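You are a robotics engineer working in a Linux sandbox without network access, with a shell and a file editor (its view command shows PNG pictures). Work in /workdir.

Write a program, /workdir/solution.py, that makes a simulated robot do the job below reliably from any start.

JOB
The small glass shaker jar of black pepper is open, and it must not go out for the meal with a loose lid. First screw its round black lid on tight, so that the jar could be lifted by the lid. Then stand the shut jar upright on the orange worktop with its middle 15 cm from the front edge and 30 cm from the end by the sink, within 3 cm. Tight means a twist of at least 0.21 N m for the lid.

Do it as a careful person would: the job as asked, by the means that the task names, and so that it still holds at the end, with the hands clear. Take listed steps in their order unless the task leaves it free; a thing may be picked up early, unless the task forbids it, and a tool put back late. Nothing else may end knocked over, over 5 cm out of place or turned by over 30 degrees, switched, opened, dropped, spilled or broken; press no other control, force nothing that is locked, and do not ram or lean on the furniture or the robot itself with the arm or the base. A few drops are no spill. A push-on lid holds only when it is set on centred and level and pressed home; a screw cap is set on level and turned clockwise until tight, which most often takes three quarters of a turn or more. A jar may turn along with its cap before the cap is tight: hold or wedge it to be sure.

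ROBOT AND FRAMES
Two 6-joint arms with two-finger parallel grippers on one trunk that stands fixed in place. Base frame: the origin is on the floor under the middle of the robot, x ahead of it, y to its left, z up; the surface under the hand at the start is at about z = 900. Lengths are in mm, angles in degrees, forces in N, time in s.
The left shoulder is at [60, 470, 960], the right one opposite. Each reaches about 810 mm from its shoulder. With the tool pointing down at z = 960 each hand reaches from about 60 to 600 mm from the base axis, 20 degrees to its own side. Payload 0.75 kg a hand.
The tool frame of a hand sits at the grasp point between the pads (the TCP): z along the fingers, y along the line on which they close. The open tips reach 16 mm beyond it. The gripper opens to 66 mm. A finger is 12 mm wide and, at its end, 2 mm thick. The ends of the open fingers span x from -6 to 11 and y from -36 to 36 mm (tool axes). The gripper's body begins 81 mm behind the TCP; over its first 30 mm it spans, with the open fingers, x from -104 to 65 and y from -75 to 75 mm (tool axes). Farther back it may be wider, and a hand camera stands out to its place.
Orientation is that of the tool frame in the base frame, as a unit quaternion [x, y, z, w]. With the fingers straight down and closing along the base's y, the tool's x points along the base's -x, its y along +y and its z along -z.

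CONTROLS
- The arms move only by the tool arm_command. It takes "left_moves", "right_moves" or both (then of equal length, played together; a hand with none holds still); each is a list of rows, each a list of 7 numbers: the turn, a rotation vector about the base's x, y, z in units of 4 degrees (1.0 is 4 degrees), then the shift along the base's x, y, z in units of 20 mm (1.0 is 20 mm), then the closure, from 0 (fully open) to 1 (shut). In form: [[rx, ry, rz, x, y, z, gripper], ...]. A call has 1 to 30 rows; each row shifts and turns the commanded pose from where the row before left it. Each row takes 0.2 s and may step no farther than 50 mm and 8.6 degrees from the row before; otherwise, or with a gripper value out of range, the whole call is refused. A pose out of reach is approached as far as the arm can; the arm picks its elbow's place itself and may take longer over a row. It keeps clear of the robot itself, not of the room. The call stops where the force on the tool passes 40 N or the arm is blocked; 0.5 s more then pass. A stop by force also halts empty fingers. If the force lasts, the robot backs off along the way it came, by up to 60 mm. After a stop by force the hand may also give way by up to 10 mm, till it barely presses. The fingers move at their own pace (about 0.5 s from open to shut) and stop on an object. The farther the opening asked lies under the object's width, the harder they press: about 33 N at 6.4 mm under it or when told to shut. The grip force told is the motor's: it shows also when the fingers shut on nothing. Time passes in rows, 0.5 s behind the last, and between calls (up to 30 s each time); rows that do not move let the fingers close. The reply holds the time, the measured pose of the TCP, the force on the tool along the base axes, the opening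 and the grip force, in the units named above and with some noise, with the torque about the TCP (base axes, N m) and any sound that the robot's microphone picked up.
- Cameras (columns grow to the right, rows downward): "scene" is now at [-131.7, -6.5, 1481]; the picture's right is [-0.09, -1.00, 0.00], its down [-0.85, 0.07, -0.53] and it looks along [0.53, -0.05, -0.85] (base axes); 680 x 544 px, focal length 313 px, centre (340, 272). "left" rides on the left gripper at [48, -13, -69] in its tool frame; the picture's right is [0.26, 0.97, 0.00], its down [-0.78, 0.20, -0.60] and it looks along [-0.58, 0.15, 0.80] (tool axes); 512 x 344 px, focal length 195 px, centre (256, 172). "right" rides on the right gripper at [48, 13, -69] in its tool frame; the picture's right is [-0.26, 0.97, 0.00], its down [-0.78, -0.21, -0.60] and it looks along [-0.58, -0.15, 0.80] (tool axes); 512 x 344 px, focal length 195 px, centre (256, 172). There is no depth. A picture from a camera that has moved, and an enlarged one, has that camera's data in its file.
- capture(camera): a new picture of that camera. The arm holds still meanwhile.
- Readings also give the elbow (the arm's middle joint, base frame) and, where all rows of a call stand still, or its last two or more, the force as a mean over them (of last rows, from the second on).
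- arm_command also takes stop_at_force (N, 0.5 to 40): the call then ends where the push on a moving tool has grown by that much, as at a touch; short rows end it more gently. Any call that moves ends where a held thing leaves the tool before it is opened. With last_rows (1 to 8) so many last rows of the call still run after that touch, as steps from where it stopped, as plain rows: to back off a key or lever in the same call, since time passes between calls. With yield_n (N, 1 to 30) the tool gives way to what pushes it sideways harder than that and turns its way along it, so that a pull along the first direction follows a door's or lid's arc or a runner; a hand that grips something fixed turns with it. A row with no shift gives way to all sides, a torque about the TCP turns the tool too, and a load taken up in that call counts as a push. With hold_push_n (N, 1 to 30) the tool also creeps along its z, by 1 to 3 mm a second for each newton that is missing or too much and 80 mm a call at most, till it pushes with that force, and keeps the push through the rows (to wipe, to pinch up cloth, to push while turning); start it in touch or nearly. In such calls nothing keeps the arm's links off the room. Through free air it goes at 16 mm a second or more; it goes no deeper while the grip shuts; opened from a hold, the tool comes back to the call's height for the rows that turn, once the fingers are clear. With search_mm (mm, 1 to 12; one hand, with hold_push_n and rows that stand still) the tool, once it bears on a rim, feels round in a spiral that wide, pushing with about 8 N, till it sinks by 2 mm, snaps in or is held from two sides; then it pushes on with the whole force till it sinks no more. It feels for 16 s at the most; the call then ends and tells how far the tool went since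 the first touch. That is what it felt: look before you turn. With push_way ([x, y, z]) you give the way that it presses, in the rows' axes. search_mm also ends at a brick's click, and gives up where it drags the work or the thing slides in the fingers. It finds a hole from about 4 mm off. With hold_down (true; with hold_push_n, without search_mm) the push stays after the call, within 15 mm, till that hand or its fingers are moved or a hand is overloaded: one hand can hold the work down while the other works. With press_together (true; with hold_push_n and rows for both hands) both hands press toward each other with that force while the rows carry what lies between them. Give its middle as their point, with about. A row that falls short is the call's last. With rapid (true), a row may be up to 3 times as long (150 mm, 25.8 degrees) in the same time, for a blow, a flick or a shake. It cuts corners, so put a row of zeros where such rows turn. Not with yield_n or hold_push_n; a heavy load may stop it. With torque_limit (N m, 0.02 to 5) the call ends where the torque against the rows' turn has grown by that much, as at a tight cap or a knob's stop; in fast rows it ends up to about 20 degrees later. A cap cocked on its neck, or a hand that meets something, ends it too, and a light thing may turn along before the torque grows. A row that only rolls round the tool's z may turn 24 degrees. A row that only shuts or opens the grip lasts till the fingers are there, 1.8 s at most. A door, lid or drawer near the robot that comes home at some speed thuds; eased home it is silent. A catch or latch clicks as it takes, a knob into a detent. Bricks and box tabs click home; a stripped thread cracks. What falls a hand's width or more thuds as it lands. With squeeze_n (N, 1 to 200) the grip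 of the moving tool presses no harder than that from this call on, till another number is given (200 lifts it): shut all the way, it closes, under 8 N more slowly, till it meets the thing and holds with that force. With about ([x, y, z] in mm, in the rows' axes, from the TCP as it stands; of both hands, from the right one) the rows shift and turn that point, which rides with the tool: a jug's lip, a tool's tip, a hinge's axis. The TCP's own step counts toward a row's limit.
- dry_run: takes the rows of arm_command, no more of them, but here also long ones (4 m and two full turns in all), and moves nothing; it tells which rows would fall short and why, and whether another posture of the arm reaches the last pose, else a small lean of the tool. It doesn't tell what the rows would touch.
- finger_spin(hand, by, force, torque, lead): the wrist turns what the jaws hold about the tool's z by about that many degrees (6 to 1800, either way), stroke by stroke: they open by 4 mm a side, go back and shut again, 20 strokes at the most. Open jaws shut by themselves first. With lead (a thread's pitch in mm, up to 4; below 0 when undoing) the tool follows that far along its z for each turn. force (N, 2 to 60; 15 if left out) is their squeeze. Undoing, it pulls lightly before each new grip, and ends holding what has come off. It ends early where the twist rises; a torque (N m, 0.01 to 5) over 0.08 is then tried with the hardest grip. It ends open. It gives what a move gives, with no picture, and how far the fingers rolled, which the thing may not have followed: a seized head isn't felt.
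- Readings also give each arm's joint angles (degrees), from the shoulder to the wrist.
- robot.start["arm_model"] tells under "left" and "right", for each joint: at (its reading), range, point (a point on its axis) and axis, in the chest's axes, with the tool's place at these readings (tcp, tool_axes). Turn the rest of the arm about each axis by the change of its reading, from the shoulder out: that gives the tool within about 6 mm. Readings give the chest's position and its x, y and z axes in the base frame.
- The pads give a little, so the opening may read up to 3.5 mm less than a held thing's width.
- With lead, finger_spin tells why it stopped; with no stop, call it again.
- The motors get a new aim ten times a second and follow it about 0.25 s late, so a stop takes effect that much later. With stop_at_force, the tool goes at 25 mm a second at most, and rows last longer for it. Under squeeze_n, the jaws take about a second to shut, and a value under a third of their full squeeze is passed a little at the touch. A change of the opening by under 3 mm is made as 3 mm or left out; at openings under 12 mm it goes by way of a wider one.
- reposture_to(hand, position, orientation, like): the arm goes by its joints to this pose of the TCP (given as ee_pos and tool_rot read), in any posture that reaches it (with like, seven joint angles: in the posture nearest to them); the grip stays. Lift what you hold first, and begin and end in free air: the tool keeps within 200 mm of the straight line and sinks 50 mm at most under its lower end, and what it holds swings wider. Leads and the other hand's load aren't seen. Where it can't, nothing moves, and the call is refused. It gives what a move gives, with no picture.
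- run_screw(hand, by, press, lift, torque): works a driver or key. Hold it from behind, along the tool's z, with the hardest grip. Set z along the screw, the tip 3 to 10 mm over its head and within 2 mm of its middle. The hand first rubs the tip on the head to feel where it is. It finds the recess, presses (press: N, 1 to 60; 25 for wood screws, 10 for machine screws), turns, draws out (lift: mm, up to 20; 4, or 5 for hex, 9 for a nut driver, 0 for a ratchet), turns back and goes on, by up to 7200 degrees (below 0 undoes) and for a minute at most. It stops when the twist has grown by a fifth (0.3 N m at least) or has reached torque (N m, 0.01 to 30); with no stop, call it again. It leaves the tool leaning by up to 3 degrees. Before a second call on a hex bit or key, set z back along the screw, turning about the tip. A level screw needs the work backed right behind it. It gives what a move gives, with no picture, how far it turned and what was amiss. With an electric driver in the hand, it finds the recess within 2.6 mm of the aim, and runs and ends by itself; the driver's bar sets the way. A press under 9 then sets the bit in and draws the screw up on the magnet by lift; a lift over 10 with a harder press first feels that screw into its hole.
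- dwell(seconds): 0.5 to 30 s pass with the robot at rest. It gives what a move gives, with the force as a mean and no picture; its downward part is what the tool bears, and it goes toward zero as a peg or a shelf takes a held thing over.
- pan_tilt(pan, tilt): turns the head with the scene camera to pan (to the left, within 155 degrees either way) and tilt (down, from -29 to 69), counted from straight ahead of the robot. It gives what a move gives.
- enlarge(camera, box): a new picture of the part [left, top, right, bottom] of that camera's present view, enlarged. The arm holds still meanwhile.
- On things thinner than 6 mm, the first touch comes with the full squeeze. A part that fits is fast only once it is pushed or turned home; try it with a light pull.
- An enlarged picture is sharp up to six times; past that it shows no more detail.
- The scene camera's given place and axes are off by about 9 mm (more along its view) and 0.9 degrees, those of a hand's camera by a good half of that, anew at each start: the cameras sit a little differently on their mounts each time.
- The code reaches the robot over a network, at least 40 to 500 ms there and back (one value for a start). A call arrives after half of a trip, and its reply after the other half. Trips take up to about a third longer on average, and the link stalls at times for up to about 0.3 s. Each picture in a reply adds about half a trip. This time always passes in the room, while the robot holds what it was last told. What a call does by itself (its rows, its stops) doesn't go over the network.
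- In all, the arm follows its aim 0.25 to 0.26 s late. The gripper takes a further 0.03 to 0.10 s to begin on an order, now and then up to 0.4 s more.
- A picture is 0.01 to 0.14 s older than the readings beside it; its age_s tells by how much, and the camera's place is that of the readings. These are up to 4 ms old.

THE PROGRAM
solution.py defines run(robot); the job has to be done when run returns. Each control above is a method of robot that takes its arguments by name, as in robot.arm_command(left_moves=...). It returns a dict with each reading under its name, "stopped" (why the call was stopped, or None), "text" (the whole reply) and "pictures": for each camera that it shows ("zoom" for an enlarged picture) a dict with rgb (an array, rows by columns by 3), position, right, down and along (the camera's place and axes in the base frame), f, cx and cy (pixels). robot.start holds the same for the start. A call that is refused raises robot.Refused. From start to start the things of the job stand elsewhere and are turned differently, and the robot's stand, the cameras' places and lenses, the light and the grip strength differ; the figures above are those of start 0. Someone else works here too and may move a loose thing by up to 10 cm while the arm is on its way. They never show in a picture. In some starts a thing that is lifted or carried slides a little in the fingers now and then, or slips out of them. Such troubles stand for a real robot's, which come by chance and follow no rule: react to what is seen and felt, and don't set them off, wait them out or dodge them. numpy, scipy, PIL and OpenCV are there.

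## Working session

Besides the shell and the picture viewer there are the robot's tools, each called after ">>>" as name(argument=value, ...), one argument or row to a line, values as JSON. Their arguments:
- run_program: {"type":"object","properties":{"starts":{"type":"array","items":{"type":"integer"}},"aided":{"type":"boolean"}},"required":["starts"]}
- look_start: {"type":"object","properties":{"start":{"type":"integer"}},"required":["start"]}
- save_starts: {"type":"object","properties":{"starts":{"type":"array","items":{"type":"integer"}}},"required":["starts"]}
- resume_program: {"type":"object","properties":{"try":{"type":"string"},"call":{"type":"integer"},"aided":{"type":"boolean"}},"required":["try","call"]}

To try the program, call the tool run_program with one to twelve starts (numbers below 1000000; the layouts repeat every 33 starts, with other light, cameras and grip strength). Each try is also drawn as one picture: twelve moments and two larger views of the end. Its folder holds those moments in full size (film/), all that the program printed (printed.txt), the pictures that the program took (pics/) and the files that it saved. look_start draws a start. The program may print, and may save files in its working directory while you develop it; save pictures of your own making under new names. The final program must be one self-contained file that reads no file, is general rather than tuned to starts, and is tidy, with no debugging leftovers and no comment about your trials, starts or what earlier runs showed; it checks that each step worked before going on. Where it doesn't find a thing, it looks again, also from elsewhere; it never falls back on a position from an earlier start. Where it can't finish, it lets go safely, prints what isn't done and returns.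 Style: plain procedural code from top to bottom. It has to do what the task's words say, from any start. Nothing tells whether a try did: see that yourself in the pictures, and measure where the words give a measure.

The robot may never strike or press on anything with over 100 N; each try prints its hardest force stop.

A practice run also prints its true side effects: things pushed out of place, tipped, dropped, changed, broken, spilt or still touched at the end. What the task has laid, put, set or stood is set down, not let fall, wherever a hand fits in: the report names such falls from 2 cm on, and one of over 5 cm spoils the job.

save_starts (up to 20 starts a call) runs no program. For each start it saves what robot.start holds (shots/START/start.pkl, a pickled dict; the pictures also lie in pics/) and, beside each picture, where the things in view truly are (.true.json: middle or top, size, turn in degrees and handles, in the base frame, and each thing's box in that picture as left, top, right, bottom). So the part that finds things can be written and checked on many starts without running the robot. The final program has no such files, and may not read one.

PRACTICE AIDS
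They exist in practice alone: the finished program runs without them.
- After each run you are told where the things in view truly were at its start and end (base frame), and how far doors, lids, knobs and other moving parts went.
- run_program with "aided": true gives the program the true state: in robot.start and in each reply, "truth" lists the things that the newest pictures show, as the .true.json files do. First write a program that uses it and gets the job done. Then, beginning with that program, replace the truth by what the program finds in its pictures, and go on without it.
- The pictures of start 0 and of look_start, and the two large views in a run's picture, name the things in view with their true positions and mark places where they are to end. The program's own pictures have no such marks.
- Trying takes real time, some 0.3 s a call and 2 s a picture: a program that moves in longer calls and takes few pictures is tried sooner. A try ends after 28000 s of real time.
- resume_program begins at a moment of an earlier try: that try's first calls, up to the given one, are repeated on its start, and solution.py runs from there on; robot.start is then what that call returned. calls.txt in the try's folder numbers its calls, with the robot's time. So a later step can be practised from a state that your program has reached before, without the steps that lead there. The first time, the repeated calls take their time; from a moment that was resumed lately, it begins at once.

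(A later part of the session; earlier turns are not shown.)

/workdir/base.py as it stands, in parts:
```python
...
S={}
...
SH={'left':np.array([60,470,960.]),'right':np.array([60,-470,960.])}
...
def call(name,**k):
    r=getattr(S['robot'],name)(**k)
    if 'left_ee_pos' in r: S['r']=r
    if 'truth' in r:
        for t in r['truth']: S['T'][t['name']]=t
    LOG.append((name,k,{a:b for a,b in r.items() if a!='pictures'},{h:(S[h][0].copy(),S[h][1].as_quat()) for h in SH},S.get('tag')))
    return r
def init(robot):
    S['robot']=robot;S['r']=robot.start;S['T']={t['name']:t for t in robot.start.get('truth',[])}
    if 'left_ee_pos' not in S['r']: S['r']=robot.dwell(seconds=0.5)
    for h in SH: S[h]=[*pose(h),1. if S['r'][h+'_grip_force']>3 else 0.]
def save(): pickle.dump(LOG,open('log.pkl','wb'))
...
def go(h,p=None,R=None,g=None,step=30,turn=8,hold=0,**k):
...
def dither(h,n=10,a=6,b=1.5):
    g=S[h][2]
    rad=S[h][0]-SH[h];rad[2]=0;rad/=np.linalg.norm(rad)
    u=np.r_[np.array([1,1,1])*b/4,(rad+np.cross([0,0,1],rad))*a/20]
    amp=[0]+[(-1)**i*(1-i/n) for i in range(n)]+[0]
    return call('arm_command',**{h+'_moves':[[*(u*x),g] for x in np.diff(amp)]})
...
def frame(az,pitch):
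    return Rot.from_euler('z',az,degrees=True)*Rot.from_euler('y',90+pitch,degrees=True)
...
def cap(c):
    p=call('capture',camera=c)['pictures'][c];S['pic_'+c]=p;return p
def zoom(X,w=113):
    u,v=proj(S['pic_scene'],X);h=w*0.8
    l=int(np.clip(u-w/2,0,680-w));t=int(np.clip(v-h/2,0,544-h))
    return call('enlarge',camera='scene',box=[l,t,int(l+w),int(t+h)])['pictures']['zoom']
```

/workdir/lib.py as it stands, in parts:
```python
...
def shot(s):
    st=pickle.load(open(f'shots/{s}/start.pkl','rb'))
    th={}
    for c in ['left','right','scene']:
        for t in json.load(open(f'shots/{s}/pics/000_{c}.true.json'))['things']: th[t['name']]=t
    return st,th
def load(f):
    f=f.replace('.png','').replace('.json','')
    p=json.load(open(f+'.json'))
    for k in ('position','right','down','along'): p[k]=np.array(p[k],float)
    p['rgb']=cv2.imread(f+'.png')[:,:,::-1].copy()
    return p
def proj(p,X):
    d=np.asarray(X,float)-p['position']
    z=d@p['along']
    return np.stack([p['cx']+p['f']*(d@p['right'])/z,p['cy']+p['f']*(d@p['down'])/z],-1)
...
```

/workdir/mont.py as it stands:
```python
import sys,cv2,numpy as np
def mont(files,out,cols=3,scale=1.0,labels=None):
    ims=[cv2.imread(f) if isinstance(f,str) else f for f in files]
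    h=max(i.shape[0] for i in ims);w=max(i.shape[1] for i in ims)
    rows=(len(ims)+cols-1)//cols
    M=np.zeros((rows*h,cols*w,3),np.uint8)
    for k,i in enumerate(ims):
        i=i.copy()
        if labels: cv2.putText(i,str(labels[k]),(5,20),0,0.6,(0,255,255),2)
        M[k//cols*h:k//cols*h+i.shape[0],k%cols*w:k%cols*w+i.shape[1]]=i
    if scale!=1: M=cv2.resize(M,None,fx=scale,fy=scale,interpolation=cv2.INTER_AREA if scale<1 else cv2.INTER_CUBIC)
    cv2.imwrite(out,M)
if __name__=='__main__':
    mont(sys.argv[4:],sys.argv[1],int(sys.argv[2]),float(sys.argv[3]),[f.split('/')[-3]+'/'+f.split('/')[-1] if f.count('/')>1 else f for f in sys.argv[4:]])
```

View /workdir/v/a.png

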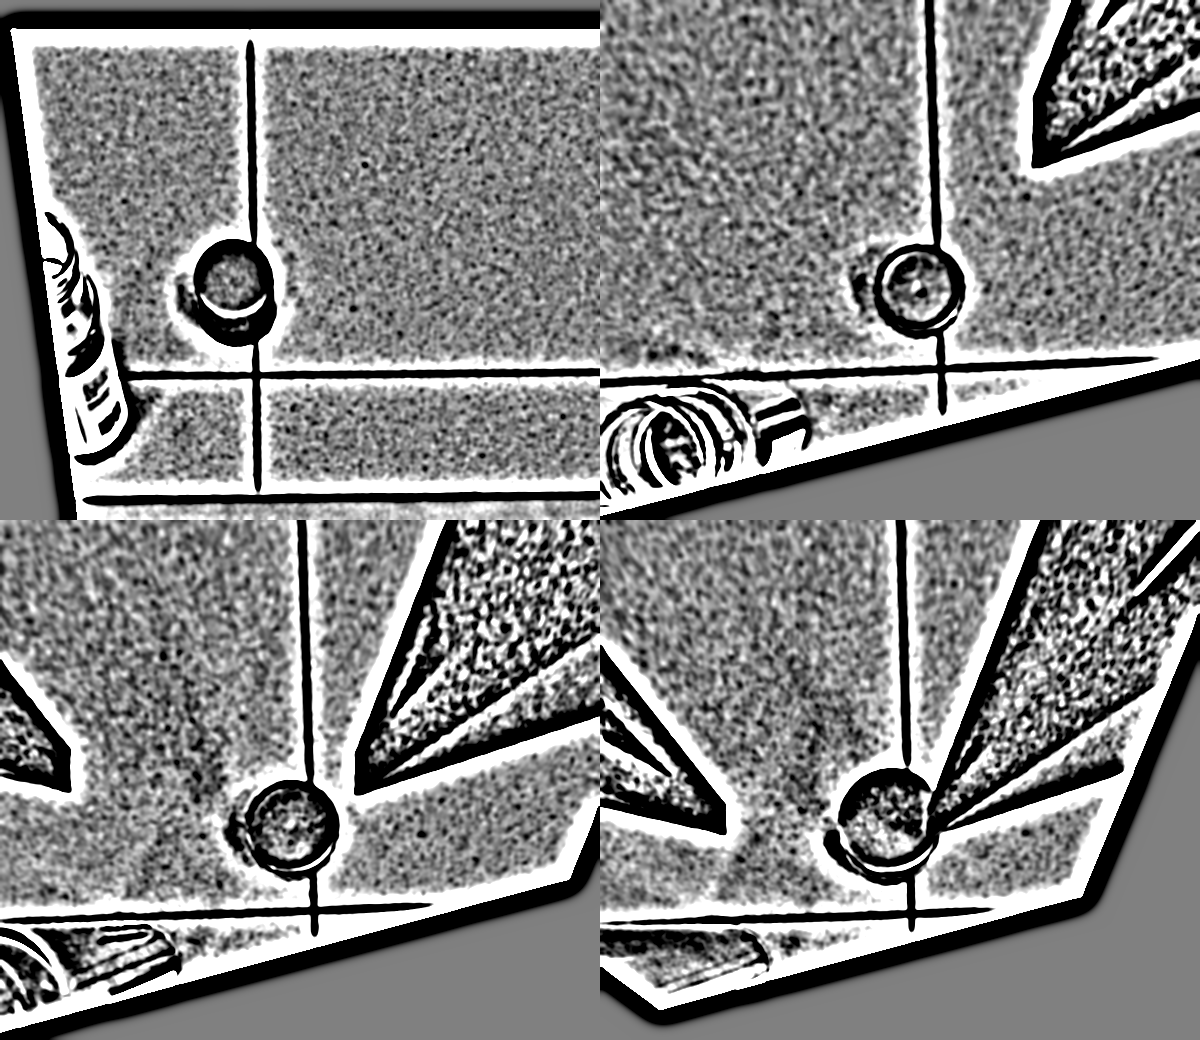

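```bash
cd /workdir; cat > reg.py <<'E'
from lib import *
from scipy.optimize import least_squares
def orange(rgb):
    c=cv2.GaussianBlur(rgb,(0,0),1).astype(np.float32)+2
    return (c[...,0]>1.35*c[...,1])&(c[...,1]>1.45*c[...,2])&(c[...,0]>45)
def speckle(p,xs,ys):
    X=np.stack(np.broadcast_arrays(xs[:,None],ys[None,:],900.),-1)
    uv=proj(p,X).astype(np.float32)-0.5
    uv[(X-p['position'])@p['along']<10]=-10
    g=np.log(p['rgb'][...,:2].astype(np.float32).sum(-1)+10)
    g=cv2.GaussianBlur(g,(0,0),0.7)
    m=cv2.erode(orange(p['rgb']).astype(np.uint8),np.ones((3,3)))
    g=cv2.remap(g,uv[...,0],uv[...,1],cv2.INTER_LINEAR,borderMode=cv2.BORDER_REPLICATE)
    m=cv2.remap(m,uv[...,0],uv[...,1],cv2.INTER_NEAREST).astype(np.float32)
    B=lambda s:cv2.GaussianBlur(g*m,(0,0),s)/(cv2.GaussianBlur(m,(0,0),s)+1e-4)
    d=(B(0.7)-B(4))*m
    e=np.sqrt(cv2.GaussianBlur(d*d,(0,0),4)/(cv2.GaussianBlur(m,(0,0),4)+1e-4)+1e-5)
    return d/e,m
def mosaic(pics,xs,ys):
    A=0;W=0
    for p in pics:
        d,m=speckle(p,xs,ys);A=A+d;W=W+m
    return (A/np.maximum(W,1)).astype(np.float32)
def moved(p,x):
    q=dict(p);R=Rot.from_rotvec(x[:3])
    for k in('right','down','along'): q[k]=R.apply(p[k])
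    q['position']=p['position']+x[3:];return q
def register(p,M,xs,ys,verbose=False):
    x=np.zeros(6)
    for it,sr in enumerate((40,12,4,3)):
        q=moved(p,x);d,m=speckle(q,xs,ys);h=16
        A=[];U=[];Q=[]
        for i in range(h+sr,len(xs)-h-sr,16):
            for j in range(h+sr,len(ys)-h-sr,16):
                if m[i-h:i+h,j-h:j+h].mean()<0.7: continue
                c=cv2.matchTemplate(M[i-h-sr:i+h+sr,j-h-sr:j+h+sr],d[i-h:i+h,j-h:j+h],cv2.TM_CCORR)/(4*h*h)
                a,b=np.unravel_index(c.argmax(),c.shape)
                if c[a,b]<0.3 or min(a,b)==0 or max(a,b)==2*sr: continue
                da=0.5*(c[a-1,b]-c[a+1,b])/(c[a-1,b]-2*c[a,b]+c[a+1,b]);db=0.5*(c[a,b-1]-c[a,b+1])/(c[a,b-1]-2*c[a,b]+c[a,b+1])
                A.append([xs[i]+a+da-sr,ys[j]+b+db-sr,900]);U.append([xs[i],ys[j],900]);Q.append(c[a,b])
        if len(A)<8: return None
        A=np.array(A);U=np.array(U,float)
        H,inl=cv2.findHomography(U[:,:2],A[:,:2],cv2.RANSAC,1.5 if it<2 else 0.8,maxIters=5000)
        inl=inl.ravel()>0;uv=proj(q,U[inl])
        w=(U[inl]-q['position'])@q['along']/q['f']
        r=least_squares(lambda x:((proj(moved(p,x),A[inl])-uv)*np.minimum(w,0.6)[:,None]).ravel(),x,loss='soft_l1',f_scale=0.2);x=r.x
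        sd=np.sqrt(np.diag(np.linalg.inv(r.jac.T@r.jac))*np.mean(r.fun**2))
        if verbose: print('  ',it,len(A),inl.sum(),'q',np.median(np.array(Q)[inl]),np.degrees(x[:3]),x[3:],'rms',np.sqrt(np.mean(r.fun**2)),'sd',np.degrees(sd[:3]),sd[3:])
    return x
if __name__=='__main__':
    import time
    P='runs/004_start2/pics/'
    xs=np.arange(200,720.);ys=np.arange(-350,550.)
    M=mosaic([load(P+f'{i:03d}_zoom') for i in range(6,14)],xs,ys)
    for f in ('000_left','000_right','016_left','020_left','024_left','027_left','034_left','052_left','042_right','046_right'):
        print(f);t=time.time();register(load(P+f),M,xs,ys,True);print(time.time()-t)
E
python3 reg.py
```

```text
000_left
   0 288 234 q 0.35692528 [ 2.76  3.06 -1.19] [ 9.43 17.6  -4.77] rms 0.22306033338131812 sd [0.1  0.08 0.04] [0.43 0.56 0.36]
   1 357 315 q 0.37113044 [ 2.5   3.19 -1.32] [ 9.78 19.26 -3.68] rms 0.25719045916903754 sd [0.05 0.07 0.03] [0.34 0.31 0.26]
   2 352 282 q 0.37035757 [ 2.71  3.21 -1.17] [10.23 17.83 -4.33] rms 0.22938650798778207 sd [0.08 0.06 0.03] [0.31 0.46 0.28]
   3 340 282 q 0.36594737 [ 2.53  3.17 -1.31] [ 9.77 19.02 -3.93] rms 0.23248734937376878 sd [0.05 0.06 0.03] [0.33 0.33 0.24]
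0.7115199565887451
000_right
   0 345 316 q 0.43070048 [2.31 0.77 2.99] [ 0.02 -0.64  0.51] rms 0.12845073369969354 sd [0.03 0.03 0.01] [0.15 0.2  0.15]
   1 389 372 q 0.44212353 [2.34 0.78 3.02] [ 0.12 -0.89  0.47] rms 0.13279494971811995 sd [0.03 0.02 0.01] [0.12 0.17 0.13]
   2 394 361 q 0.43700826 [2.31 0.8  3.  ] [ 0.26 -0.62  0.46] rms 0.11988008767915885 sd [0.02 0.02 0.01] [0.1  0.13 0.11]
   3 389 349 q 0.4416401 [2.29 0.8  2.99] [ 0.22 -0.5   0.48] rms 0.11766132200882967 sd [0.02 0.02 0.01] [0.11 0.13 0.11]
0.678164005279541
016_left
   0 159 108 q 0.35832167 [ 4.44  2.8  -1.45] [ 11.3   23.27 -18.48] rms 0.17199360255630497 sd [0.09 0.08 0.04] [0.35 0.38 0.38]
   1 372 336 q 0.40963733 [ 4.39  2.79 -1.62] [ 10.66  23.54 -18.  ] rms 0.2259164641198554 sd [0.02 0.04 0.01] [0.16 0.14 0.1 ]
   2 357 307 q 0.41316617 [ 4.36  2.75 -1.62] [ 10.47  23.71 -18.05] rms 0.21034119924320083 sd [0.02 0.03 0.01] [0.14 0.14 0.08]
   3 343 295 q 0.41752443 [ 4.35  2.78 -1.61] [ 10.6   23.71 -18.04] rms 0.20590267300644696 sd [0.02 0.03 0.01] [0.15 0.15 0.09]
0.661139726638794
020_left
   0 153 107 q 0.35184687 [ 3.07  2.19 -1.44] [ 14.77  20.71 -10.59] rms 0.28095195678832463 sd [0.06 0.07 0.04] [0.21 0.2  0.23]
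   1 249 217 q 0.43143848 [ 3.08  2.44 -1.43] [ 15.38  20.82 -10.35] rms 0.32391704473144445 sd [0.05 0.05 0.04] [0.17 0.22 0.18]
   2 241 205 q 0.433824 [ 3.07  2.39 -1.48] [ 15.11  20.97 -10.36] rms 0.3091919843113572 sd [0.04 0.05 0.04] [0.16 0.19 0.14]
   3 228 205 q 0.4327363 [ 3.05  2.42 -1.49] [ 15.16  21.   -10.24] rms 0.3087395020730651 sd [0.04 0.05 0.03] [0.15 0.19 0.14]
0.5330569744110107
024_left
   0 67 30 q 0.35191023 [ 3.12  2.44 -1.33] [ 15.87  20.63 -11.29] rms 0.46488709077787943 sd [0.21 0.13 0.11] [0.41 0.37 0.75]
   1 206 177 q 0.42110246 [ 3.25  2.45 -1.19] [ 16.03  20.58 -11.7 ] rms 0.31744356457088185 sd [0.04 0.04 0.03] [0.11 0.15 0.17]
   2 188 162 q 0.43293592 [ 3.24  2.41 -1.23] [ 16.02  20.75 -11.86] rms 0.3279147739151248 sd [0.04 0.04 0.04] [0.12 0.15 0.16]
   3 185 160 q 0.4368563 [ 3.23  2.44 -1.22] [ 16.11  20.74 -11.79] rms 0.3128114139868606 sd [0.05 0.04 0.03] [0.12 0.14 0.16]
0.5093545913696289
027_left
   0 55 16 q 0.35851383 [ 3.19  2.53 -1.61] [ 15.84  20.13 -10.62] rms 0.7374451787294565 sd [0.57 0.41 0.24] [0.78 0.75 1.99]
   1 184 152 q 0.40611064 [ 3.37  2.38 -1.12] [ 16.1   19.81 -11.36] rms 0.304126517769072 sd [0.05 0.05 0.04] [0.12 0.16 0.18]
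   2 168 137 q 0.42279467 [ 3.34  2.36 -1.15] [ 16.04  19.96 -11.4 ] rms 0.29206613082541927 sd [0.05 0.05 0.04] [0.12 0.16 0.19]
   3 169 141 q 0.41900733 [ 3.33  2.36 -1.16] [ 16.    19.96 -11.36] rms 0.29811527947987887 sd [0.05 0.05 0.04] [0.13 0.16 0.19]
0.5215072631835938
034_left
   0 113 99 q 0.36112082 [ 3.2   1.94 -1.66] [ 10.19  23.54 -12.52] rms 0.2071508464247096 sd [0.06 0.09 0.03] [0.43 0.29 0.26]
   1 308 303 q 0.4289918 [ 3.33  2.3  -1.58] [ 12.01  22.96 -12.74] rms 0.24841896948593795 sd [0.02 0.06 0.01] [0.26 0.15 0.13]
   2 305 285 q 0.4434947 [ 3.32  2.29 -1.57] [ 11.93  22.94 -12.8 ] rms 0.23840653643340265 sd [0.02 0.06 0.01] [0.26 0.15 0.12]
   3 307 280 q 0.4447447 [ 3.31  2.33 -1.55] [ 12.08  23.01 -12.73] rms 0.2451936035275614 sd [0.03 0.07 0.01] [0.27 0.16 0.13]
0.6369903087615967
052_left
   0 79 70 q 0.3792807 [ 3.51  1.84 -1.41] [10.64 19.3  -9.56] rms 0.17228338383691355 sd [0.07 0.19 0.04] [0.8  0.35 0.46]
   1 171 169 q 0.39918637 [ 3.42  2.41 -1.39] [13.29 19.62 -8.59] rms 0.1801487327045232 sd [0.03 0.09 0.01] [0.37 0.18 0.22]
   2 182 171 q 0.38297868 [ 3.38  2.45 -1.41] [13.41 19.79 -8.48] rms 0.17540287990485928 sd [0.03 0.07 0.01] [0.32 0.15 0.19]
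   3 188 175 q 0.37816256 [ 3.4   2.46 -1.4 ] [13.43 19.67 -8.44] rms 0.1783953987738683 sd [0.03 0.08 0.01] [0.33 0.16 0.2 ]
0.4818556308746338
042_right
   0 34 6 q 0.32245994 [1.91 2.61 6.04] [113.59  63.71  -7.22] rms 4.130732768392503 sd [ 7.34 19.61 14.08] [178.23  58.36  81.61]
0.333174467086792
046_right
   0 31 6 q 0.3341194 [ 1.05  2.11 -8.77] [-105.56   -9.83   15.09] rms 5.536430100487965 sd [14.01 24.19 14.5 ] [239.5  116.54 146.19]
0.3217799663543701
```

```bash
cd /workdir; cat > e3.py <<'E'
def run(robot):
    init(robot)
    try: main()
    finally: save()
def main():
    rng=np.random.default_rng(0)
    go('left',[330,200,1030],frame(-45,90));go('right',[380,-20,1030],frame(55,18))
    for h in ('left','right'):
        p0,R0,_=S[h]
        S['tag']='rand'
        for i in range(14):
            go(h,p0+rng.normal(0,8,3),Rot.from_rotvec(rng.normal(0,1.5,3),degrees=True)*R0)
            if i%3==0:
                S['tag']='wait';call('dwell',seconds=2);S['tag']='rand'
        for n,a,b in((10,6,1.5),(10,12,3),(20,12,3),(20,6,1.5)):
          for i in range(2):
            S['tag']='rand'
            go(h,p0+rng.normal(0,8,3),Rot.from_rotvec(rng.normal(0,1.5,3),degrees=True)*R0)
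            S['tag']=f'dith{n},{a}';dither(h,n,a*0.7,b*0.7)
        S['tag']='down'
        for i in range(8): go(h,S[h][0]+[0,0,-3])
        S['tag']='up'
        for i in range(8): go(h,S[h][0]+[0,0,3])
        go(h,S[h][0]+[0,150 if h=='left' else -100,0])
E
cat base.py e3.py > solution.py
cat > kin.py <<'E'
from lib import *
def fk(m,q):
    R=Rot.identity();t=np.zeros(3);ax=[];pt=[]
    for a,p,at,v in zip(m['axis'],m['point'],m['at'],q):
        a=np.array(a);p=np.array(p)
        ax.append(R.apply(a));pt.append(R.apply(p)+t)
        r=Rot.from_rotvec(a*(v-at),degrees=True)
        t=t+R.apply(p-r.apply(p));R=R*r
    P=R.apply(m['tcp'])+t
    ax=np.array(ax);J=np.vstack([np.cross(ax,P-np.array(pt)).T*np.pi/180,ax.T])
    return P+[0,0,960],R*Rot.from_matrix(np.array(m['tool_axes']).T),J
def ik(m,p,R,q):
    q=np.array(q,float)
    for i in range(20):
        P,Q,J=fk(m,q);e=np.r_[p-P,(R*Q.inv()).as_rotvec(degrees=True)]
        q+=np.linalg.pinv(J)@e
        if abs(e).max()<1e-4:break
    return q
E
```

```text
(no output)
```

>>> run_program(
  starts=[14,24],
  aided=true,
)

```text
start 14: the program ran to its end; ended at 188 s after 106 calls; force stops 0; side effects: none; picture: runs/005_start14/film.png
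truly, at the start (base frame, mm): spice jar middle [514.0, 109.0, 950.0], turned 122.0 degrees; right end of the worktop top [760.0, -70.0, 900.0], turned -90.0 degrees; lid middle [430.0, 93.0, 909.0], turned -90.0 degrees
truly, at the end (base frame, mm): spice jar middle [514.0, 109.0, 950.0], turned 122.0 degrees; right end of the worktop top [760.0, -70.0, 900.0], turned -90.0 degrees; lid middle [430.0, 93.0, 909.0], turned -90.0 degrees; top right unit drawer middle [593.0, -150.0, 780.0], slid to 0.0 (shut 0.0, open 475.0); fork middle [720.0, -135.0, 911.0], turned -2.0 degrees; olive bowl middle [690.0, 460.0, 920.0], turned -90.0 degrees; olive middle [689.0, 479.0, 926.0], turned -11.0 degrees; steel cup middle [709.0, 391.0, 916.0], turned -90.0 degrees; spoon middle [720.0, -185.0, 909.0], turned 3.0 degrees; olive middle [711.0, 458.0, 926.0], turned -92.0 degrees; mixing bowl middle [760.0, 20.0, 950.0], turned -90.0 degrees; anchovy dish middle [679.0, 565.0, 911.0], turned -90.0 degrees
truly, parts that move: top right unit drawer slides from 0 (shut) to 475 (open) mm: 0 at the start, 0 to 0 on the way, 0 at the end

start 24: the program ran to its end; ended at 158 s after 106 calls; force stops 0; side effects: none; picture: runs/005_start24/film.png
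truly, at the start (base frame, mm): spice jar middle [502.0, 113.0, 950.0], turned 97.0 degrees; right end of the worktop top [760.0, -70.0, 900.0], turned -90.0 degrees; lid middle [430.0, 38.0, 909.0], turned -90.0 degrees
truly, at the end (base frame, mm): spice jar middle [502.0, 113.0, 950.0], turned 97.0 degrees; right end of the worktop top [760.0, -70.0, 900.0], turned -90.0 degrees; lid middle [430.0, 38.0, 909.0], turned -90.0 degrees; top right unit drawer middle [593.0, -150.0, 780.0], slid to 0.0 (shut 0.0, open 475.0); fork middle [720.0, -135.0, 911.0], turned -2.0 degrees; olive bowl middle [690.0, 460.0, 920.0], turned -90.0 degrees; olive middle [689.0, 478.0, 926.0], turned -11.0 degrees; steel cup middle [709.0, 391.0, 916.0], turned -90.0 degrees; spoon middle [720.0, -185.0, 909.0], turned 3.0 degrees; mixing bowl middle [760.0, 20.0, 950.0], turned -90.0 degrees; olive middle [711.0, 458.0, 926.0], turned -93.0 degrees; anchovy dish middle [679.0, 565.0, 911.0], turned -90.0 degrees
truly, parts that move: top right unit drawer slides from 0 (shut) to 475 (open) mm: 0 at the start, 0 to 0 on the way, 0 at the end
```

```bash
cd /workdir; cat > t3.py <<'E'
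from kin import *
import sys
np.set_printoptions(precision=1,floatmode='fixed')
s=14;h=sys.argv[1]
st,_=shot(s);m=st['arm_model'][h]
L=pickle.load(open(f'runs/005_start{s}/log.pkl','rb'))
k=[0,1,3,4,5,6];qp=None;qcp=None;t=0
for n,a,r,c,tag in L:
    if n=='arm_command' and h+'_moves' not in a: t=r['clock'];continue
    q=np.array(r[h+'_joint angles']);qc=ik(m,c[h][0],Rot.from_quat(c[h][1]),q)
    if qp is not None and (n!='dwell' or abs(q-qp).max()>0.01): print(f'{tag:9s}',round(r['clock']-t,1),'dc',(qc-qcp)[k],'e',(qc-q)[k],'dp',c[h][0]-r[h+'_ee_pos'],'R' if 'reach' in r['text'] else '')
    qp=q;qcp=qc;t=r['clock']
E
python3 t3.py left
```

```text
rand      1.2 dc [ 0.4 -0.1 -0.9 -0.7  0.5  1.0] e [ 0.6 -0.8 -0.6 -0.7 -0.1  0.5] dp [ 0.8 -2.2  8.3] 
wait      2.9 dc [ 0.0  0.0 -0.0 -0.0  0.0  0.0] e [ 0.6 -0.7 -0.4 -0.8 -0.2  0.5] dp [ 0.5 -1.7  7.4] 
rand      1.1 dc [-2.7 -0.7  3.0  1.5 -3.8 -3.3] e [ 0.2 -1.3  0.5 -0.4 -1.0  0.2] dp [-0.4  0.2  6.2] 
rand      1.3 dc [ 4.4 -2.1  3.4 -0.6 -0.7  4.0] e [ 0.7 -1.0  0.2 -0.9 -0.4  0.7] dp [-0.8 -0.5  5.3] 
rand      1.1 dc [-2.3  2.7 -5.1 -2.3  4.5 -1.1] e [ 0.2  0.8 -1.0 -1.0  0.3  0.2] dp [ 3.9 -1.2 -0.3] 
wait      2.8 dc [-0.0 -0.0 -0.0  0.0  0.0 -0.0] e [ 0.3  0.7 -0.7 -0.8  0.1  0.2] dp [ 2.8 -1.6 -0.9] 
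rand      1.1 dc [-1.0  0.2  0.7  2.7 -3.1 -1.4] e [ 0.2  0.4  0.1 -0.5 -0.8 -0.1] dp [ 2.2 -1.6 -3.5] 
rand      1.0 dc [ 2.3 -0.3 -0.5 -0.8  3.1  2.6] e [ 0.6  0.1 -0.4 -0.8  0.2  0.6] dp [-0.3 -1.2  1.2] 
rand      1.1 dc [ 1.0 -0.1 -1.3 -2.6  1.0  2.9] e [ 0.7  0.0 -0.6 -1.0 -0.1  0.9] dp [ 1.5 -2.6  3.4] 
wait      2.9 dc [-0.0  0.0 -0.0  0.0  0.0 -0.0] e [ 0.5  0.0 -0.4 -0.9 -0.3  0.9] dp [ 1.4 -2.2  2.3] 
rand      1.1 dc [-4.9  1.8 -1.6  4.8  0.6 -4.6] e [ 0.3  0.8 -0.8 -0.2 -0.1  0.1] dp [ 2.7 -3.3 -1.2] 
rand      1.1 dc [-0.6 -1.7  2.0 -0.5 -2.8 -2.5] e [ 0.5 -0.9  0.1 -1.1 -0.5  0.6] dp [0.8 0.1 6.0] 
rand      1.3 dc [ 5.2 -1.9  2.3 -3.4  0.4  3.5] e [ 0.8 -1.1  0.2 -1.1 -0.2  0.7] dp [-1.9  0.4  6.2] 
wait      2.8 dc [ 0.0  0.0 -0.0 -0.0  0.0 -0.0] e [ 0.6 -1.1  0.1 -0.8 -0.3  0.7] dp [-1.5 -0.1  6.1] 
rand      1.2 dc [-1.0  2.7 -5.4  2.9  3.0 -0.6] e [ 0.3  0.6 -0.7 -0.4  0.0  0.4] dp [ 2.0 -2.3 -0.4] 
rand      1.1 dc [-4.7 -1.7  3.9  1.7 -4.2 -3.4] e [ 0.1 -1.1  0.9 -0.6 -0.8  0.2] dp [-0.7  1.8  3.5] 
rand      1.0 dc [ 3.1  1.4 -3.6 -1.8  2.3  3.7] e [ 0.8  0.2 -0.1 -1.2 -0.3  0.9] dp [-0.2 -2.1 -0.3] 
wait      2.9 dc [-0.0 -0.0  0.0 -0.0 -0.0 -0.0] e [ 0.7  0.1  0.0 -1.1 -0.4  0.8] dp [ 0.0 -1.6 -0.9] 
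rand      1.1 dc [-1.3 -3.0  6.2 -0.4 -2.2 -4.3] e [ 0.4 -1.7  1.1 -0.9 -0.9  0.1] dp [-2.4  2.5  5.0] 
rand      1.2 dc [ 3.7  1.1 -1.9 -2.5  2.6  8.0] e [ 0.6 -0.5 -0.1 -0.9 -0.2  0.9] dp [-0.2 -0.9  4.1] 
dith10,6  3.0 dc [ 0.0  0.0 -0.0 -0.0  0.0  0.0] e [ 0.4 -0.5 -0.2 -0.7 -0.3  0.6] dp [ 1.1 -1.1  4.7] 
rand      1.1 dc [-3.4 -0.6  2.2  3.2 -2.9 -4.7] e [ 0.0 -1.0  0.3 -0.4 -0.9 -0.2] dp [1.7 0.5 4.9] 
dith10,6  3.0 dc [-0.0 -0.0  0.0 -0.0  0.0 -0.0] e [ 0.3 -0.6 -0.2 -0.6 -0.5  0.3] dp [ 1.1 -1.0  4.7] 
rand      1.1 dc [ 1.0  2.6 -1.9  1.0 -1.2  0.8] e [ 0.5  0.6 -0.5 -0.5 -0.8  0.5] dp [ 2.6 -5.2 -1.6] 
dith10,12 3.1 dc [ 0.0  0.0 -0.0 -0.0  0.0  0.0] e [ 0.5 -0.0 -0.3 -0.8 -0.4  0.5] dp [ 1.8 -2.2  1.7] 
rand      1.1 dc [ 1.4 -0.9 -2.3 -1.5  2.0  1.1] e [ 0.7 -0.9 -0.3 -1.0 -0.4  0.6] dp [ 0.5 -1.6  7.8] 
dith10,12 3.1 dc [ 0.0 -0.0  0.0 -0.0  0.0  0.0] e [ 0.4 -0.1 -0.0 -0.8 -0.3  0.4] dp [ 1.2 -0.8  0.9] 
rand      1.0 dc [ 1.0 -2.2  4.9 -0.8 -0.6  0.4] e [ 0.5 -1.2  0.4 -1.0 -0.4  0.4] dp [-0.5  1.4  5.6] 
dith20,12 5.1 dc [-0.0  0.0  0.0 -0.0  0.0 -0.0] e [ 0.5 -0.2 -0.3 -0.9 -0.4  0.6] dp [ 1.4 -1.5  2.6] 
rand      1.1 dc [-1.8  5.2 -9.8  0.3  6.1 -0.4] e [ 0.5  0.9 -1.1 -0.6  0.0  0.5] dp [ 3.1 -4.2 -0.7] 
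dith20,12 5.1 dc [ 0.0  0.0 -0.0  0.0  0.0 -0.0] e [ 0.4 -0.2 -0.4 -0.7 -0.1  0.4] dp [ 1.2 -1.3  3.7] 
rand      1.0 dc [-2.1 -3.7  6.8  1.3 -6.4 -5.2] e [ 0.3 -1.4  0.5 -0.6 -0.9  0.0] dp [-0.3  0.9  6.4] 
dith20,6  5.1 dc [ 0.0 -0.0  0.0 -0.0 -0.0 -0.0] e [ 0.6 -0.5 -0.2 -0.7 -0.5  0.6] dp [ 0.9 -2.0  4.1] 
rand      1.1 dc [ 3.2 -2.0  3.5 -1.5 -2.1  4.9] e [ 0.6 -1.0  0.3 -1.1 -0.8  0.6] dp [ 0.1 -0.2  5.2] 
dith20,6  5.1 dc [-0.0  0.0 -0.0 -0.0  0.0 -0.0] e [ 0.4 -0.2 -0.5 -0.9 -0.2  0.5] dp [ 1.7 -1.2  3.9] 
down      1.1 dc [-0.0  0.1  0.5 -0.0 -0.6  0.0] e [ 0.4 -0.2  0.1 -0.9 -0.7  0.5] dp [ 1.6 -1.0  0.7] 
down      1.0 dc [-0.0  0.1  0.5 -0.0 -0.6  0.0] e [ 0.4 -0.1  0.2 -0.9 -0.7  0.5] dp [ 1.1 -0.5 -0.3] 
down      1.1 dc [-0.0  0.1  0.5 -0.0 -0.6  0.0] e [ 0.4 -0.0  0.2 -0.9 -0.6  0.5] dp [ 1.1 -0.9 -1.2] 
down      1.1 dc [-0.0  0.1  0.5 -0.0 -0.6  0.0] e [ 0.4  0.1  0.1 -0.9 -0.6  0.5] dp [ 1.3 -0.9 -1.1] 
down      1.1 dc [-0.0  0.1  0.5 -0.0 -0.6  0.0] e [ 0.4  0.2  0.1 -0.9 -0.6  0.5] dp [ 1.4 -0.9 -1.6] 
down      1.0 dc [-0.0  0.1  0.5 -0.0 -0.6  0.0] e [ 0.4  0.2  0.1 -0.9 -0.6  0.5] dp [ 1.7 -1.3 -2.0] 
down      1.1 dc [-0.0  0.1  0.5 -0.0 -0.6  0.0] e [ 0.4  0.3 -0.0 -0.9 -0.6  0.5] dp [ 1.9 -1.5 -2.0] 
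down      1.1 dc [-0.0  0.1  0.5 -0.0 -0.6  0.0] e [ 0.4  0.4  0.0 -0.9 -0.5  0.5] dp [ 1.8 -1.2 -3.1] 
up        1.0 dc [ 0.0 -0.1 -0.5  0.0  0.6 -0.0] e [ 0.4  0.3 -0.5 -0.9  0.0  0.5] dp [ 2.1 -1.5  0.4] 
up        1.1 dc [ 0.0 -0.1 -0.5  0.0  0.6 -0.0] e [ 0.5  0.2 -0.9 -0.9 -0.0  0.5] dp [ 2.9 -2.7  2.8] 
up        1.1 dc [ 0.0 -0.1 -0.5  0.0  0.6 -0.0] e [ 0.5  0.2 -0.8 -0.9 -0.1  0.5] dp [ 3.0 -2.7  3.4] 
up        1.1 dc [ 0.0 -0.1 -0.5  0.0  0.6 -0.0] e [ 0.5  0.1 -0.9 -0.9 -0.0  0.5] dp [ 2.8 -2.6  4.4] 
up        1.1 dc [ 0.0 -0.1 -0.5  0.0  0.6 -0.0] e [ 0.5 -0.0 -1.0 -0.9  0.1  0.5] dp [ 3.0 -2.6  5.2] 
up        1.0 dc [ 0.0 -0.1 -0.5  0.0  0.6 -0.0] e [ 0.5 -0.1 -1.0 -0.9 -0.1  0.5] dp [ 3.3 -3.0  5.5] 
up        1.1 dc [ 0.0 -0.1 -0.5  0.0  0.6 -0.0] e [ 0.5 -0.2 -1.0 -0.9 -0.0  0.5] dp [ 2.8 -2.7  5.9] 
up        1.1 dc [ 0.0 -0.1 -0.5  0.0  0.6 -0.0] e [ 0.5 -0.1 -1.1 -0.9  0.0  0.5] dp [ 2.8 -2.5  6.7] 
up        1.8 dc [-22.1 -16.4  17.7   0.8  -1.2 -22.2] e [ 0.5 -0.7  0.7 -0.8 -0.9  0.5] dp [-0.3  0.9 -0.3] 
wait      2.9 dc [-0.0 -0.0  0.0  0.0  0.0 -0.0] e [ 0.7 -0.6  0.5 -0.8 -1.0  0.7] dp [ 0.0 -0.4  0.2] 
wait      2.9 dc [ 0.0  0.0 -0.0 -0.0  0.0  0.0] e [ 0.7 -0.4  0.4 -0.8 -1.0  0.7] dp [ 1.2 -1.0  0.3] 
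wait      2.9 dc [ 0.0  0.0  0.0 -0.0  0.0  0.0] e [ 0.8 -0.3  0.4 -0.9 -1.1  0.7] dp [ 1.6 -1.2  0.1] 
wait      2.9 dc [-0.0  0.0  0.0 -0.0 -0.0 -0.0] e [ 0.8 -0.3  0.3 -0.9 -1.1  0.7] dp [ 1.6 -1.2 -0.1] 
wait      2.8 dc [-0.0 -0.0  0.0  0.0  0.0 -0.0] e [ 0.8 -0.2  0.3 -0.9 -1.1  0.7] dp [ 1.8 -1.3 -0.4] 
```

```bash
cd /workdir; python3 - <<'E'
import re
s=open('reg.py').read()
s=s.replace("    return x\nif __name__","    return x,A[inl],uv,np.minimum(w,0.6)\nif __name__")
open('reg.py','w').write(s)
E
cat > t4.py <<'E'
from reg import *
np.set_printoptions(precision=3)
P='runs/004_start2/pics/'
xs=np.arange(200,720.);ys=np.arange(-350,550.)
M=mosaic([load(P+f'{i:03d}_zoom') for i in range(6,14)],xs,ys)
sc=load(P+'005_scene');C=sc['position']
for fs in (('000_left',),('016_left',),('020_left',),('034_left',),('000_right',),('000_left','016_left','020_left','024_left','034_left','052_left')):
  D=[(load(P+f),*register(load(P+f),M,xs,ys)) for f in fs]
  for mode in ([0,0,0,0,0],[1,1,0,0,0],[1,1,1,0,0],[1,1,1,1,1]):
    def res(v):
        g=v[:5]*mode;out=[v[:5]*1e-3]
        for i,(p,x,A,uv,w) in enumerate(D):
            d=A-C;z=(d@sc['along'])[:,None]*sc['along'];d=z+(d-z)*(1+g[4])
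            d=Rot.from_rotvec([g[0],g[1],0]).apply(d);A2=C+d*((900-C[2])/d[:,2:])
            n=(proj(moved(p,v[5+6*i:11+6*i]),A2)-[p['cx'],p['cy']])/p['f']
            n=n*(1+g[3]+g[2]*(n**2).sum(1,keepdims=True))
            out.append(((n*p['f']+[p['cx'],p['cy']]-uv)*w[:,None]).ravel())
        return np.concatenate(out)
    r=least_squares(res,np.r_[np.zeros(5),np.concatenate([d[1] for d in D])],loss='soft_l1',f_scale=0.2,x_scale='jac')
    print(fs[0],len(fs),mode,'rms %.3f'%np.sqrt(np.mean(r.fun**2)),np.degrees(r.x[:2]),r.x[2:5],np.degrees(r.x[5:8]),r.x[8:11])
E
python3 t4.py
```

```text
000_left 1 [0, 0, 0, 0, 0] rms 0.231 [0. 0.] [0. 0. 0.] [ 2.526  3.167 -1.307] [ 9.773 19.017 -3.925]
000_left 1 [1, 1, 0, 0, 0] rms 0.089 [-0.729  0.45 ] [ 0. -0.  0.] [ 2.014  3.328 -1.133] [ 1.601 10.48  -9.491]
000_left 1 [1, 1, 1, 0, 0] rms 0.086 [-0.799  0.469] [ 0.003 -0.    -0.   ] [ 1.857  3.363 -1.148] [ 1.106 10.33  -9.37 ]
000_left 1 [1, 1, 1, 1, 1] rms 0.086 [-0.363 -0.064] [ 0.003  0.021 -0.023] [ 2.26   2.893 -1.303] [ 8.061  8.891 -7.49 ]
016_left 1 [0, 0, 0, 0, 0] rms 0.205 [0. 0.] [0. 0. 0.] [ 4.354  2.776 -1.612] [ 10.6    23.706 -18.036]
016_left 1 [1, 1, 0, 0, 0] rms 0.087 [-0.574  0.42 ] [-0. -0.  0.] [ 4.176  3.254 -1.278] [  5.061  17.366 -19.554]
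016_left 1 [1, 1, 1, 0, 0] rms 0.086 [-0.574  0.427] [0.001 0.    0.   ] [ 4.168  3.279 -1.282] [  4.984  17.384 -19.428]
016_left 1 [1, 1, 1, 1, 1] rms 0.086 [-0.544 -0.103] [0.001 0.016 0.034] [ 4.312  2.294 -1.175] [ 5.048 18.978 -8.22 ]
020_left 1 [0, 0, 0, 0, 0] rms 0.307 [0. 0.] [0. 0. 0.] [ 3.05   2.42  -1.492] [ 15.16   21.002 -10.237]
020_left 1 [1, 1, 0, 0, 0] rms 0.097 [-0.652  0.456] [-0.  0. -0.] [ 3.032  2.653 -1.095] [  7.661  13.1   -11.714]
020_left 1 [1, 1, 1, 0, 0] rms 0.097 [-0.655  0.459] [-0.  0. -0.] [ 3.029  2.648 -1.095] [  7.625  13.083 -11.766]
020_left 1 [1, 1, 1, 1, 1] rms 0.097 [-0.73  -0.082] [-0.     0.013  0.057] [ 3.129  1.807 -0.934] [ 8.808 15.315 -1.979]
034_left 1 [0, 0, 0, 0, 0] rms 0.244 [0. 0.] [0. 0. 0.] [ 3.306  2.331 -1.555] [ 12.085  23.014 -12.726]
034_left 1 [1, 1, 0, 0, 0] rms 0.093 [-0.658  0.429] [-0.  0.  0.] [ 2.997  2.45  -1.212] [  4.66   16.62  -14.389]
034_left 1 [1, 1, 1, 0, 0] rms 0.093 [-0.658  0.429] [-0.  0. -0.] [ 2.997  2.45  -1.212] [  4.66   16.619 -14.392]
034_left 1 [1, 1, 1, 1, 1] rms 0.093 [-0.37   0.242] [-0.     0.014 -0.023] [ 3.233  2.288 -1.335] [  7.734  17.021 -16.702]
000_right 1 [0, 0, 0, 0, 0] rms 0.117 [0. 0.] [0. 0. 0.] [2.291 0.8   2.988] [ 0.215 -0.498  0.475]
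000_right 1 [1, 1, 0, 0, 0] rms 0.056 [-0.56   0.409] [-0. -0.  0.] [1.938 1.31  3.141] [-3.333 -4.524  0.857]
000_right 1 [1, 1, 1, 0, 0] rms 0.056 [-0.597  0.401] [-0.001  0.     0.   ] [1.883 1.302 3.14 ] [-3.204 -4.628  0.844]
000_right 1 [1, 1, 1, 1, 1] rms 0.056 [-0.483  0.201] [-0.001  0.     0.015] [1.93  0.983 3.078] [-4.453 -4.66   5.121]
000_left 6 [0, 0, 0, 0, 0] rms 0.247 [0. 0.] [0. 0. 0.] [ 2.526  3.167 -1.307] [ 9.773 19.017 -3.925]
000_left 6 [1, 1, 0, 0, 0] rms 0.095 [-0.649  0.451] [ 0. -0. -0.] [ 2.056  3.358 -1.164] [ 1.94  11.317 -9.086]
000_left 6 [1, 1, 1, 0, 0] rms 0.095 [-0.648  0.451] [ 0. -0.  0.] [ 2.046  3.361 -1.167] [ 1.949 11.376 -9.038]
000_left 6 [1, 1, 1, 1, 1] rms 0.094 [-0.685  0.568] [ 0.    -0.005 -0.003] [ 1.977  3.561 -1.201] [  2.087  10.359 -11.292]
```

```bash
cd /workdir; cat > e4.py <<'E'
def run(robot):
    init(robot)
    try: main()
    finally: save()
def main():
    go('left',[300,470,1150],frame(0,90));go('right',[300,-470,1150],frame(0,90))
    call('pan_tilt',pan=0,tilt=48);cap('scene')
    for x in (330,530):
        for y in (-200,0,200,400): zoom([x,y,900])
    for h,P in (('left',[340,200,1040]),('right',[340,-130,1020])):
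        for az in (-50,50,0):
            go(h,P,frame(az,90));call('dwell',seconds=1);cap(h)
        for g in (0,0.4,1):
            go(h,g=g);call('dwell',seconds=1);cap(h);call('enlarge',camera=h,box=[156,80,356,214])
            zoom(P)
        go(h,[300,SH[h][1],1150],g=0)
E
cat base.py e4.py > solution.py
```

```text
(no output)
```

>>> run_program(
  starts=[8,26,30],
  aided=true,
)

```text
start 8: the program ran to its end; ended at 55 s after 62 calls; force stops 0; side effects: none; picture: runs/006_start8/film.png
truly, at the start (base frame, mm): spice jar middle [373.0, 87.0, 950.0], turned 151.0 degrees; right end of the worktop top [660.0, 30.0, 900.0], turned -90.0 degrees; lid middle [330.0, 15.0, 909.0], turned -90.0 degrees; top right unit drawer middle [493.0, -50.0, 780.0], slid to 0.0 (shut 0.0, open 475.0); mixing bowl middle [660.0, 120.0, 950.0], turned -90.0 degrees; fork middle [620.0, -35.0, 911.0], turned -2.0 degrees; spoon middle [620.0, -85.0, 909.0], turned 3.0 degrees
truly, at the end (base frame, mm): spice jar middle [373.0, 87.0, 950.0], turned 151.0 degrees; right end of the worktop top [660.0, 30.0, 900.0], turned -90.0 degrees; olive bowl middle [590.0, 560.0, 920.0], turned -90.0 degrees; steel cup middle [609.0, 491.0, 916.0], turned -90.0 degrees; anchovy dish middle [579.0, 665.0, 911.0], turned -90.0 degrees; anchovy fillet middle [579.0, 659.0, 912.0], turned -93.0 degrees; mint bowl middle [663.0, 537.0, 920.0], turned -90.0 degrees; mayonnaise bowl middle [644.0, 615.0, 923.0], turned -90.0 degrees; garlic dish middle [650.0, 659.0, 956.0], turned -90.0 degrees
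truly, parts that move: top right unit drawer slides from 0 (shut) to 475 (open) mm: 0 at the start, 0 to 0 on the way, 0 at the end; second right unit drawer slides from 0 (shut) to 475 (open) mm: 0 at the start, 0 to 0 on the way, 0 at the end

start 26: the program ran to its end; ended at 56 s after 62 calls; force stops 0; side effects: none; picture: runs/006_start26/film.png
truly, at the start (base frame, mm): spice jar middle [405.0, 72.0, 950.0], turned -106.0 degrees; right end of the worktop top [660.0, -20.0, 900.0], turned -90.0 degrees; lid middle [330.0, 30.0, 909.0], turned -90.0 degrees; top right unit drawer middle [493.0, -100.0, 780.0], slid to 0.0 (shut 0.0, open 475.0); fork middle [620.0, -85.0, 911.0], turned -2.0 degrees; mixing bowl middle [660.0, 70.0, 950.0], turned -90.0 degrees; spoon middle [620.0, -135.0, 909.0], turned 3.0 degrees
truly, at the end (base frame, mm): spice jar middle [405.0, 72.0, 950.0], turned -106.0 degrees; right end of the worktop top [660.0, -20.0, 900.0], turned -90.0 degrees; olive middle [589.0, 528.0, 926.0], turned -11.0 degrees; olive bowl middle [590.0, 510.0, 920.0], turned -90.0 degrees; olive middle [611.0, 508.0, 926.0], turned -93.0 degrees; steel cup middle [609.0, 441.0, 916.0], turned -90.0 degrees; anchovy fillet middle [574.0, 626.0, 914.0], turned -90.0 degrees; anchovy dish middle [579.0, 615.0, 911.0], turned -90.0 degrees; anchovy fillet middle [579.0, 609.0, 912.0], turned -93.0 degrees; garlic dish middle [650.0, 609.0, 956.0], turned -90.0 degrees; mayonnaise bowl middle [644.0, 565.0, 923.0], turned -90.0 degrees; gherkin bowl middle [585.0, 693.0, 920.0], turned -90.0 degrees; mint bowl middle [663.0, 487.0, 920.0], turned -90.0 degrees
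truly, parts that move: top right unit drawer slides from 0 (shut) to 475 (open) mm: 0 at the start, 0 to 0 on the way, 0 at the end; second right unit drawer slides from 0 (shut) to 475 (open) mm: 0 at the start, 0 to 0 on the way, 0 at the end

start 30: the program ran to its end; ended at 57 s after 62 calls; force stops 0; side effects: none; picture: runs/006_start30/film.png
truly, at the start (base frame, mm): spice jar middle [357.0, 71.0, 950.0], turned -38.0 degrees; right end of the worktop top [660.0, -170.0, 900.0], turned -90.0 degrees; lid middle [330.0, -112.0, 909.0], turned -90.0 degrees; top right unit drawer middle [493.0, -250.0, 780.0], slid to 0.0 (shut 0.0, open 475.0); fork middle [620.0, -235.0, 911.0], turned -2.0 degrees; spoon middle [620.0, -285.0, 909.0], turned 3.0 degrees; mixing bowl middle [660.0, -80.0, 950.0], turned -90.0 degrees; steel cup middle [609.0, 291.0, 916.0], turned -90.0 degrees; wooden spoon middle [665.0, 105.0, 908.0], turned 10.0 degrees
truly, at the end (base frame, mm): spice jar middle [357.0, 71.0, 950.0], turned -38.0 degrees; right end of the worktop top [660.0, -170.0, 900.0], turned -90.0 degrees; anchovy fillet middle [574.0, 476.0, 914.0], turned -90.0 degrees; anchovy dish middle [579.0, 465.0, 911.0], turned -90.0 degrees; anchovy fillet middle [579.0, 459.0, 912.0], turned -93.0 degrees; anchovy fillet middle [583.0, 468.0, 913.0], turned -88.0 degrees; anchovy fillet middle [584.0, 456.0, 914.0], turned -90.0 degrees; gherkin bowl middle [585.0, 543.0, 920.0], turned -90.0 degrees; olive middle [589.0, 378.0, 926.0], turned -11.0 degrees; olive bowl middle [590.0, 360.0, 920.0], turned -90.0 degrees; olive middle [611.0, 358.0, 926.0], turned -93.0 degrees; chilli sauce dish middle [642.0, 544.0, 957.0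], turned -90.0 degrees; garlic dish middle [650.0, 459.0, 956.0], turned -90.0 degrees; mayonnaise bowl middle [644.0, 415.0, 923.0], turned -90.0 degrees; onion bowl middle [651.0, 503.0, 923.0], turned -90.0 degrees; lid middle [330.0, -112.0, 909.0], turned -90.0 degrees
truly, parts that move: top right unit drawer slides from 0 (shut) to 475 (open) mm: 0 at the start, 0 to 0 on the way, 0 at the end
```

```bash
cd /workdir; P=runs/006_start30/pics; ls $P/*.png | xargs -n1 basename | tr '\n' ' '; F=($(ls $P/*.png)); python3 mont.py v/a.png 3 0.85 ${F[15]} ${F[16]} ${F[17]} ${F[21]} ${F[22]} ${F[23]}; cat ${F[16]%.png}.json
```

```text
000_left.png 000_right.png 000_scene.png 005_scene.png 006_zoom.png 007_zoom.png 008_zoom.png 009_zoom.png 010_zoom.png 011_zoom.png 012_zoom.png 013_zoom.png 017_left.png 020_left.png 024_left.png 027_left.png 028_zoom.png 029_zoom.png 033_left.png 034_zoom.png 035_zoom.png 038_left.png 039_zoom.png 040_zoom.png 045_right.png 049_right.png 053_right.png 056_right.png 057_zoom.png 058_zoom.png 062_right.png 063_zoom.png 064_zoom.png 067_right.png 068_zoom.png 069_zoom.png {"position": [291.8, 189.5, 1111.5], "right": [-0.2576, 0.9662, -0.0044], "down": [0.7786, 0.2101, 0.5914], "along": [0.5723, 0.149, -0.8064], "f": 499.1, "cx": 256.0, "cy": 236.0, "age_s": 0.023}
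```

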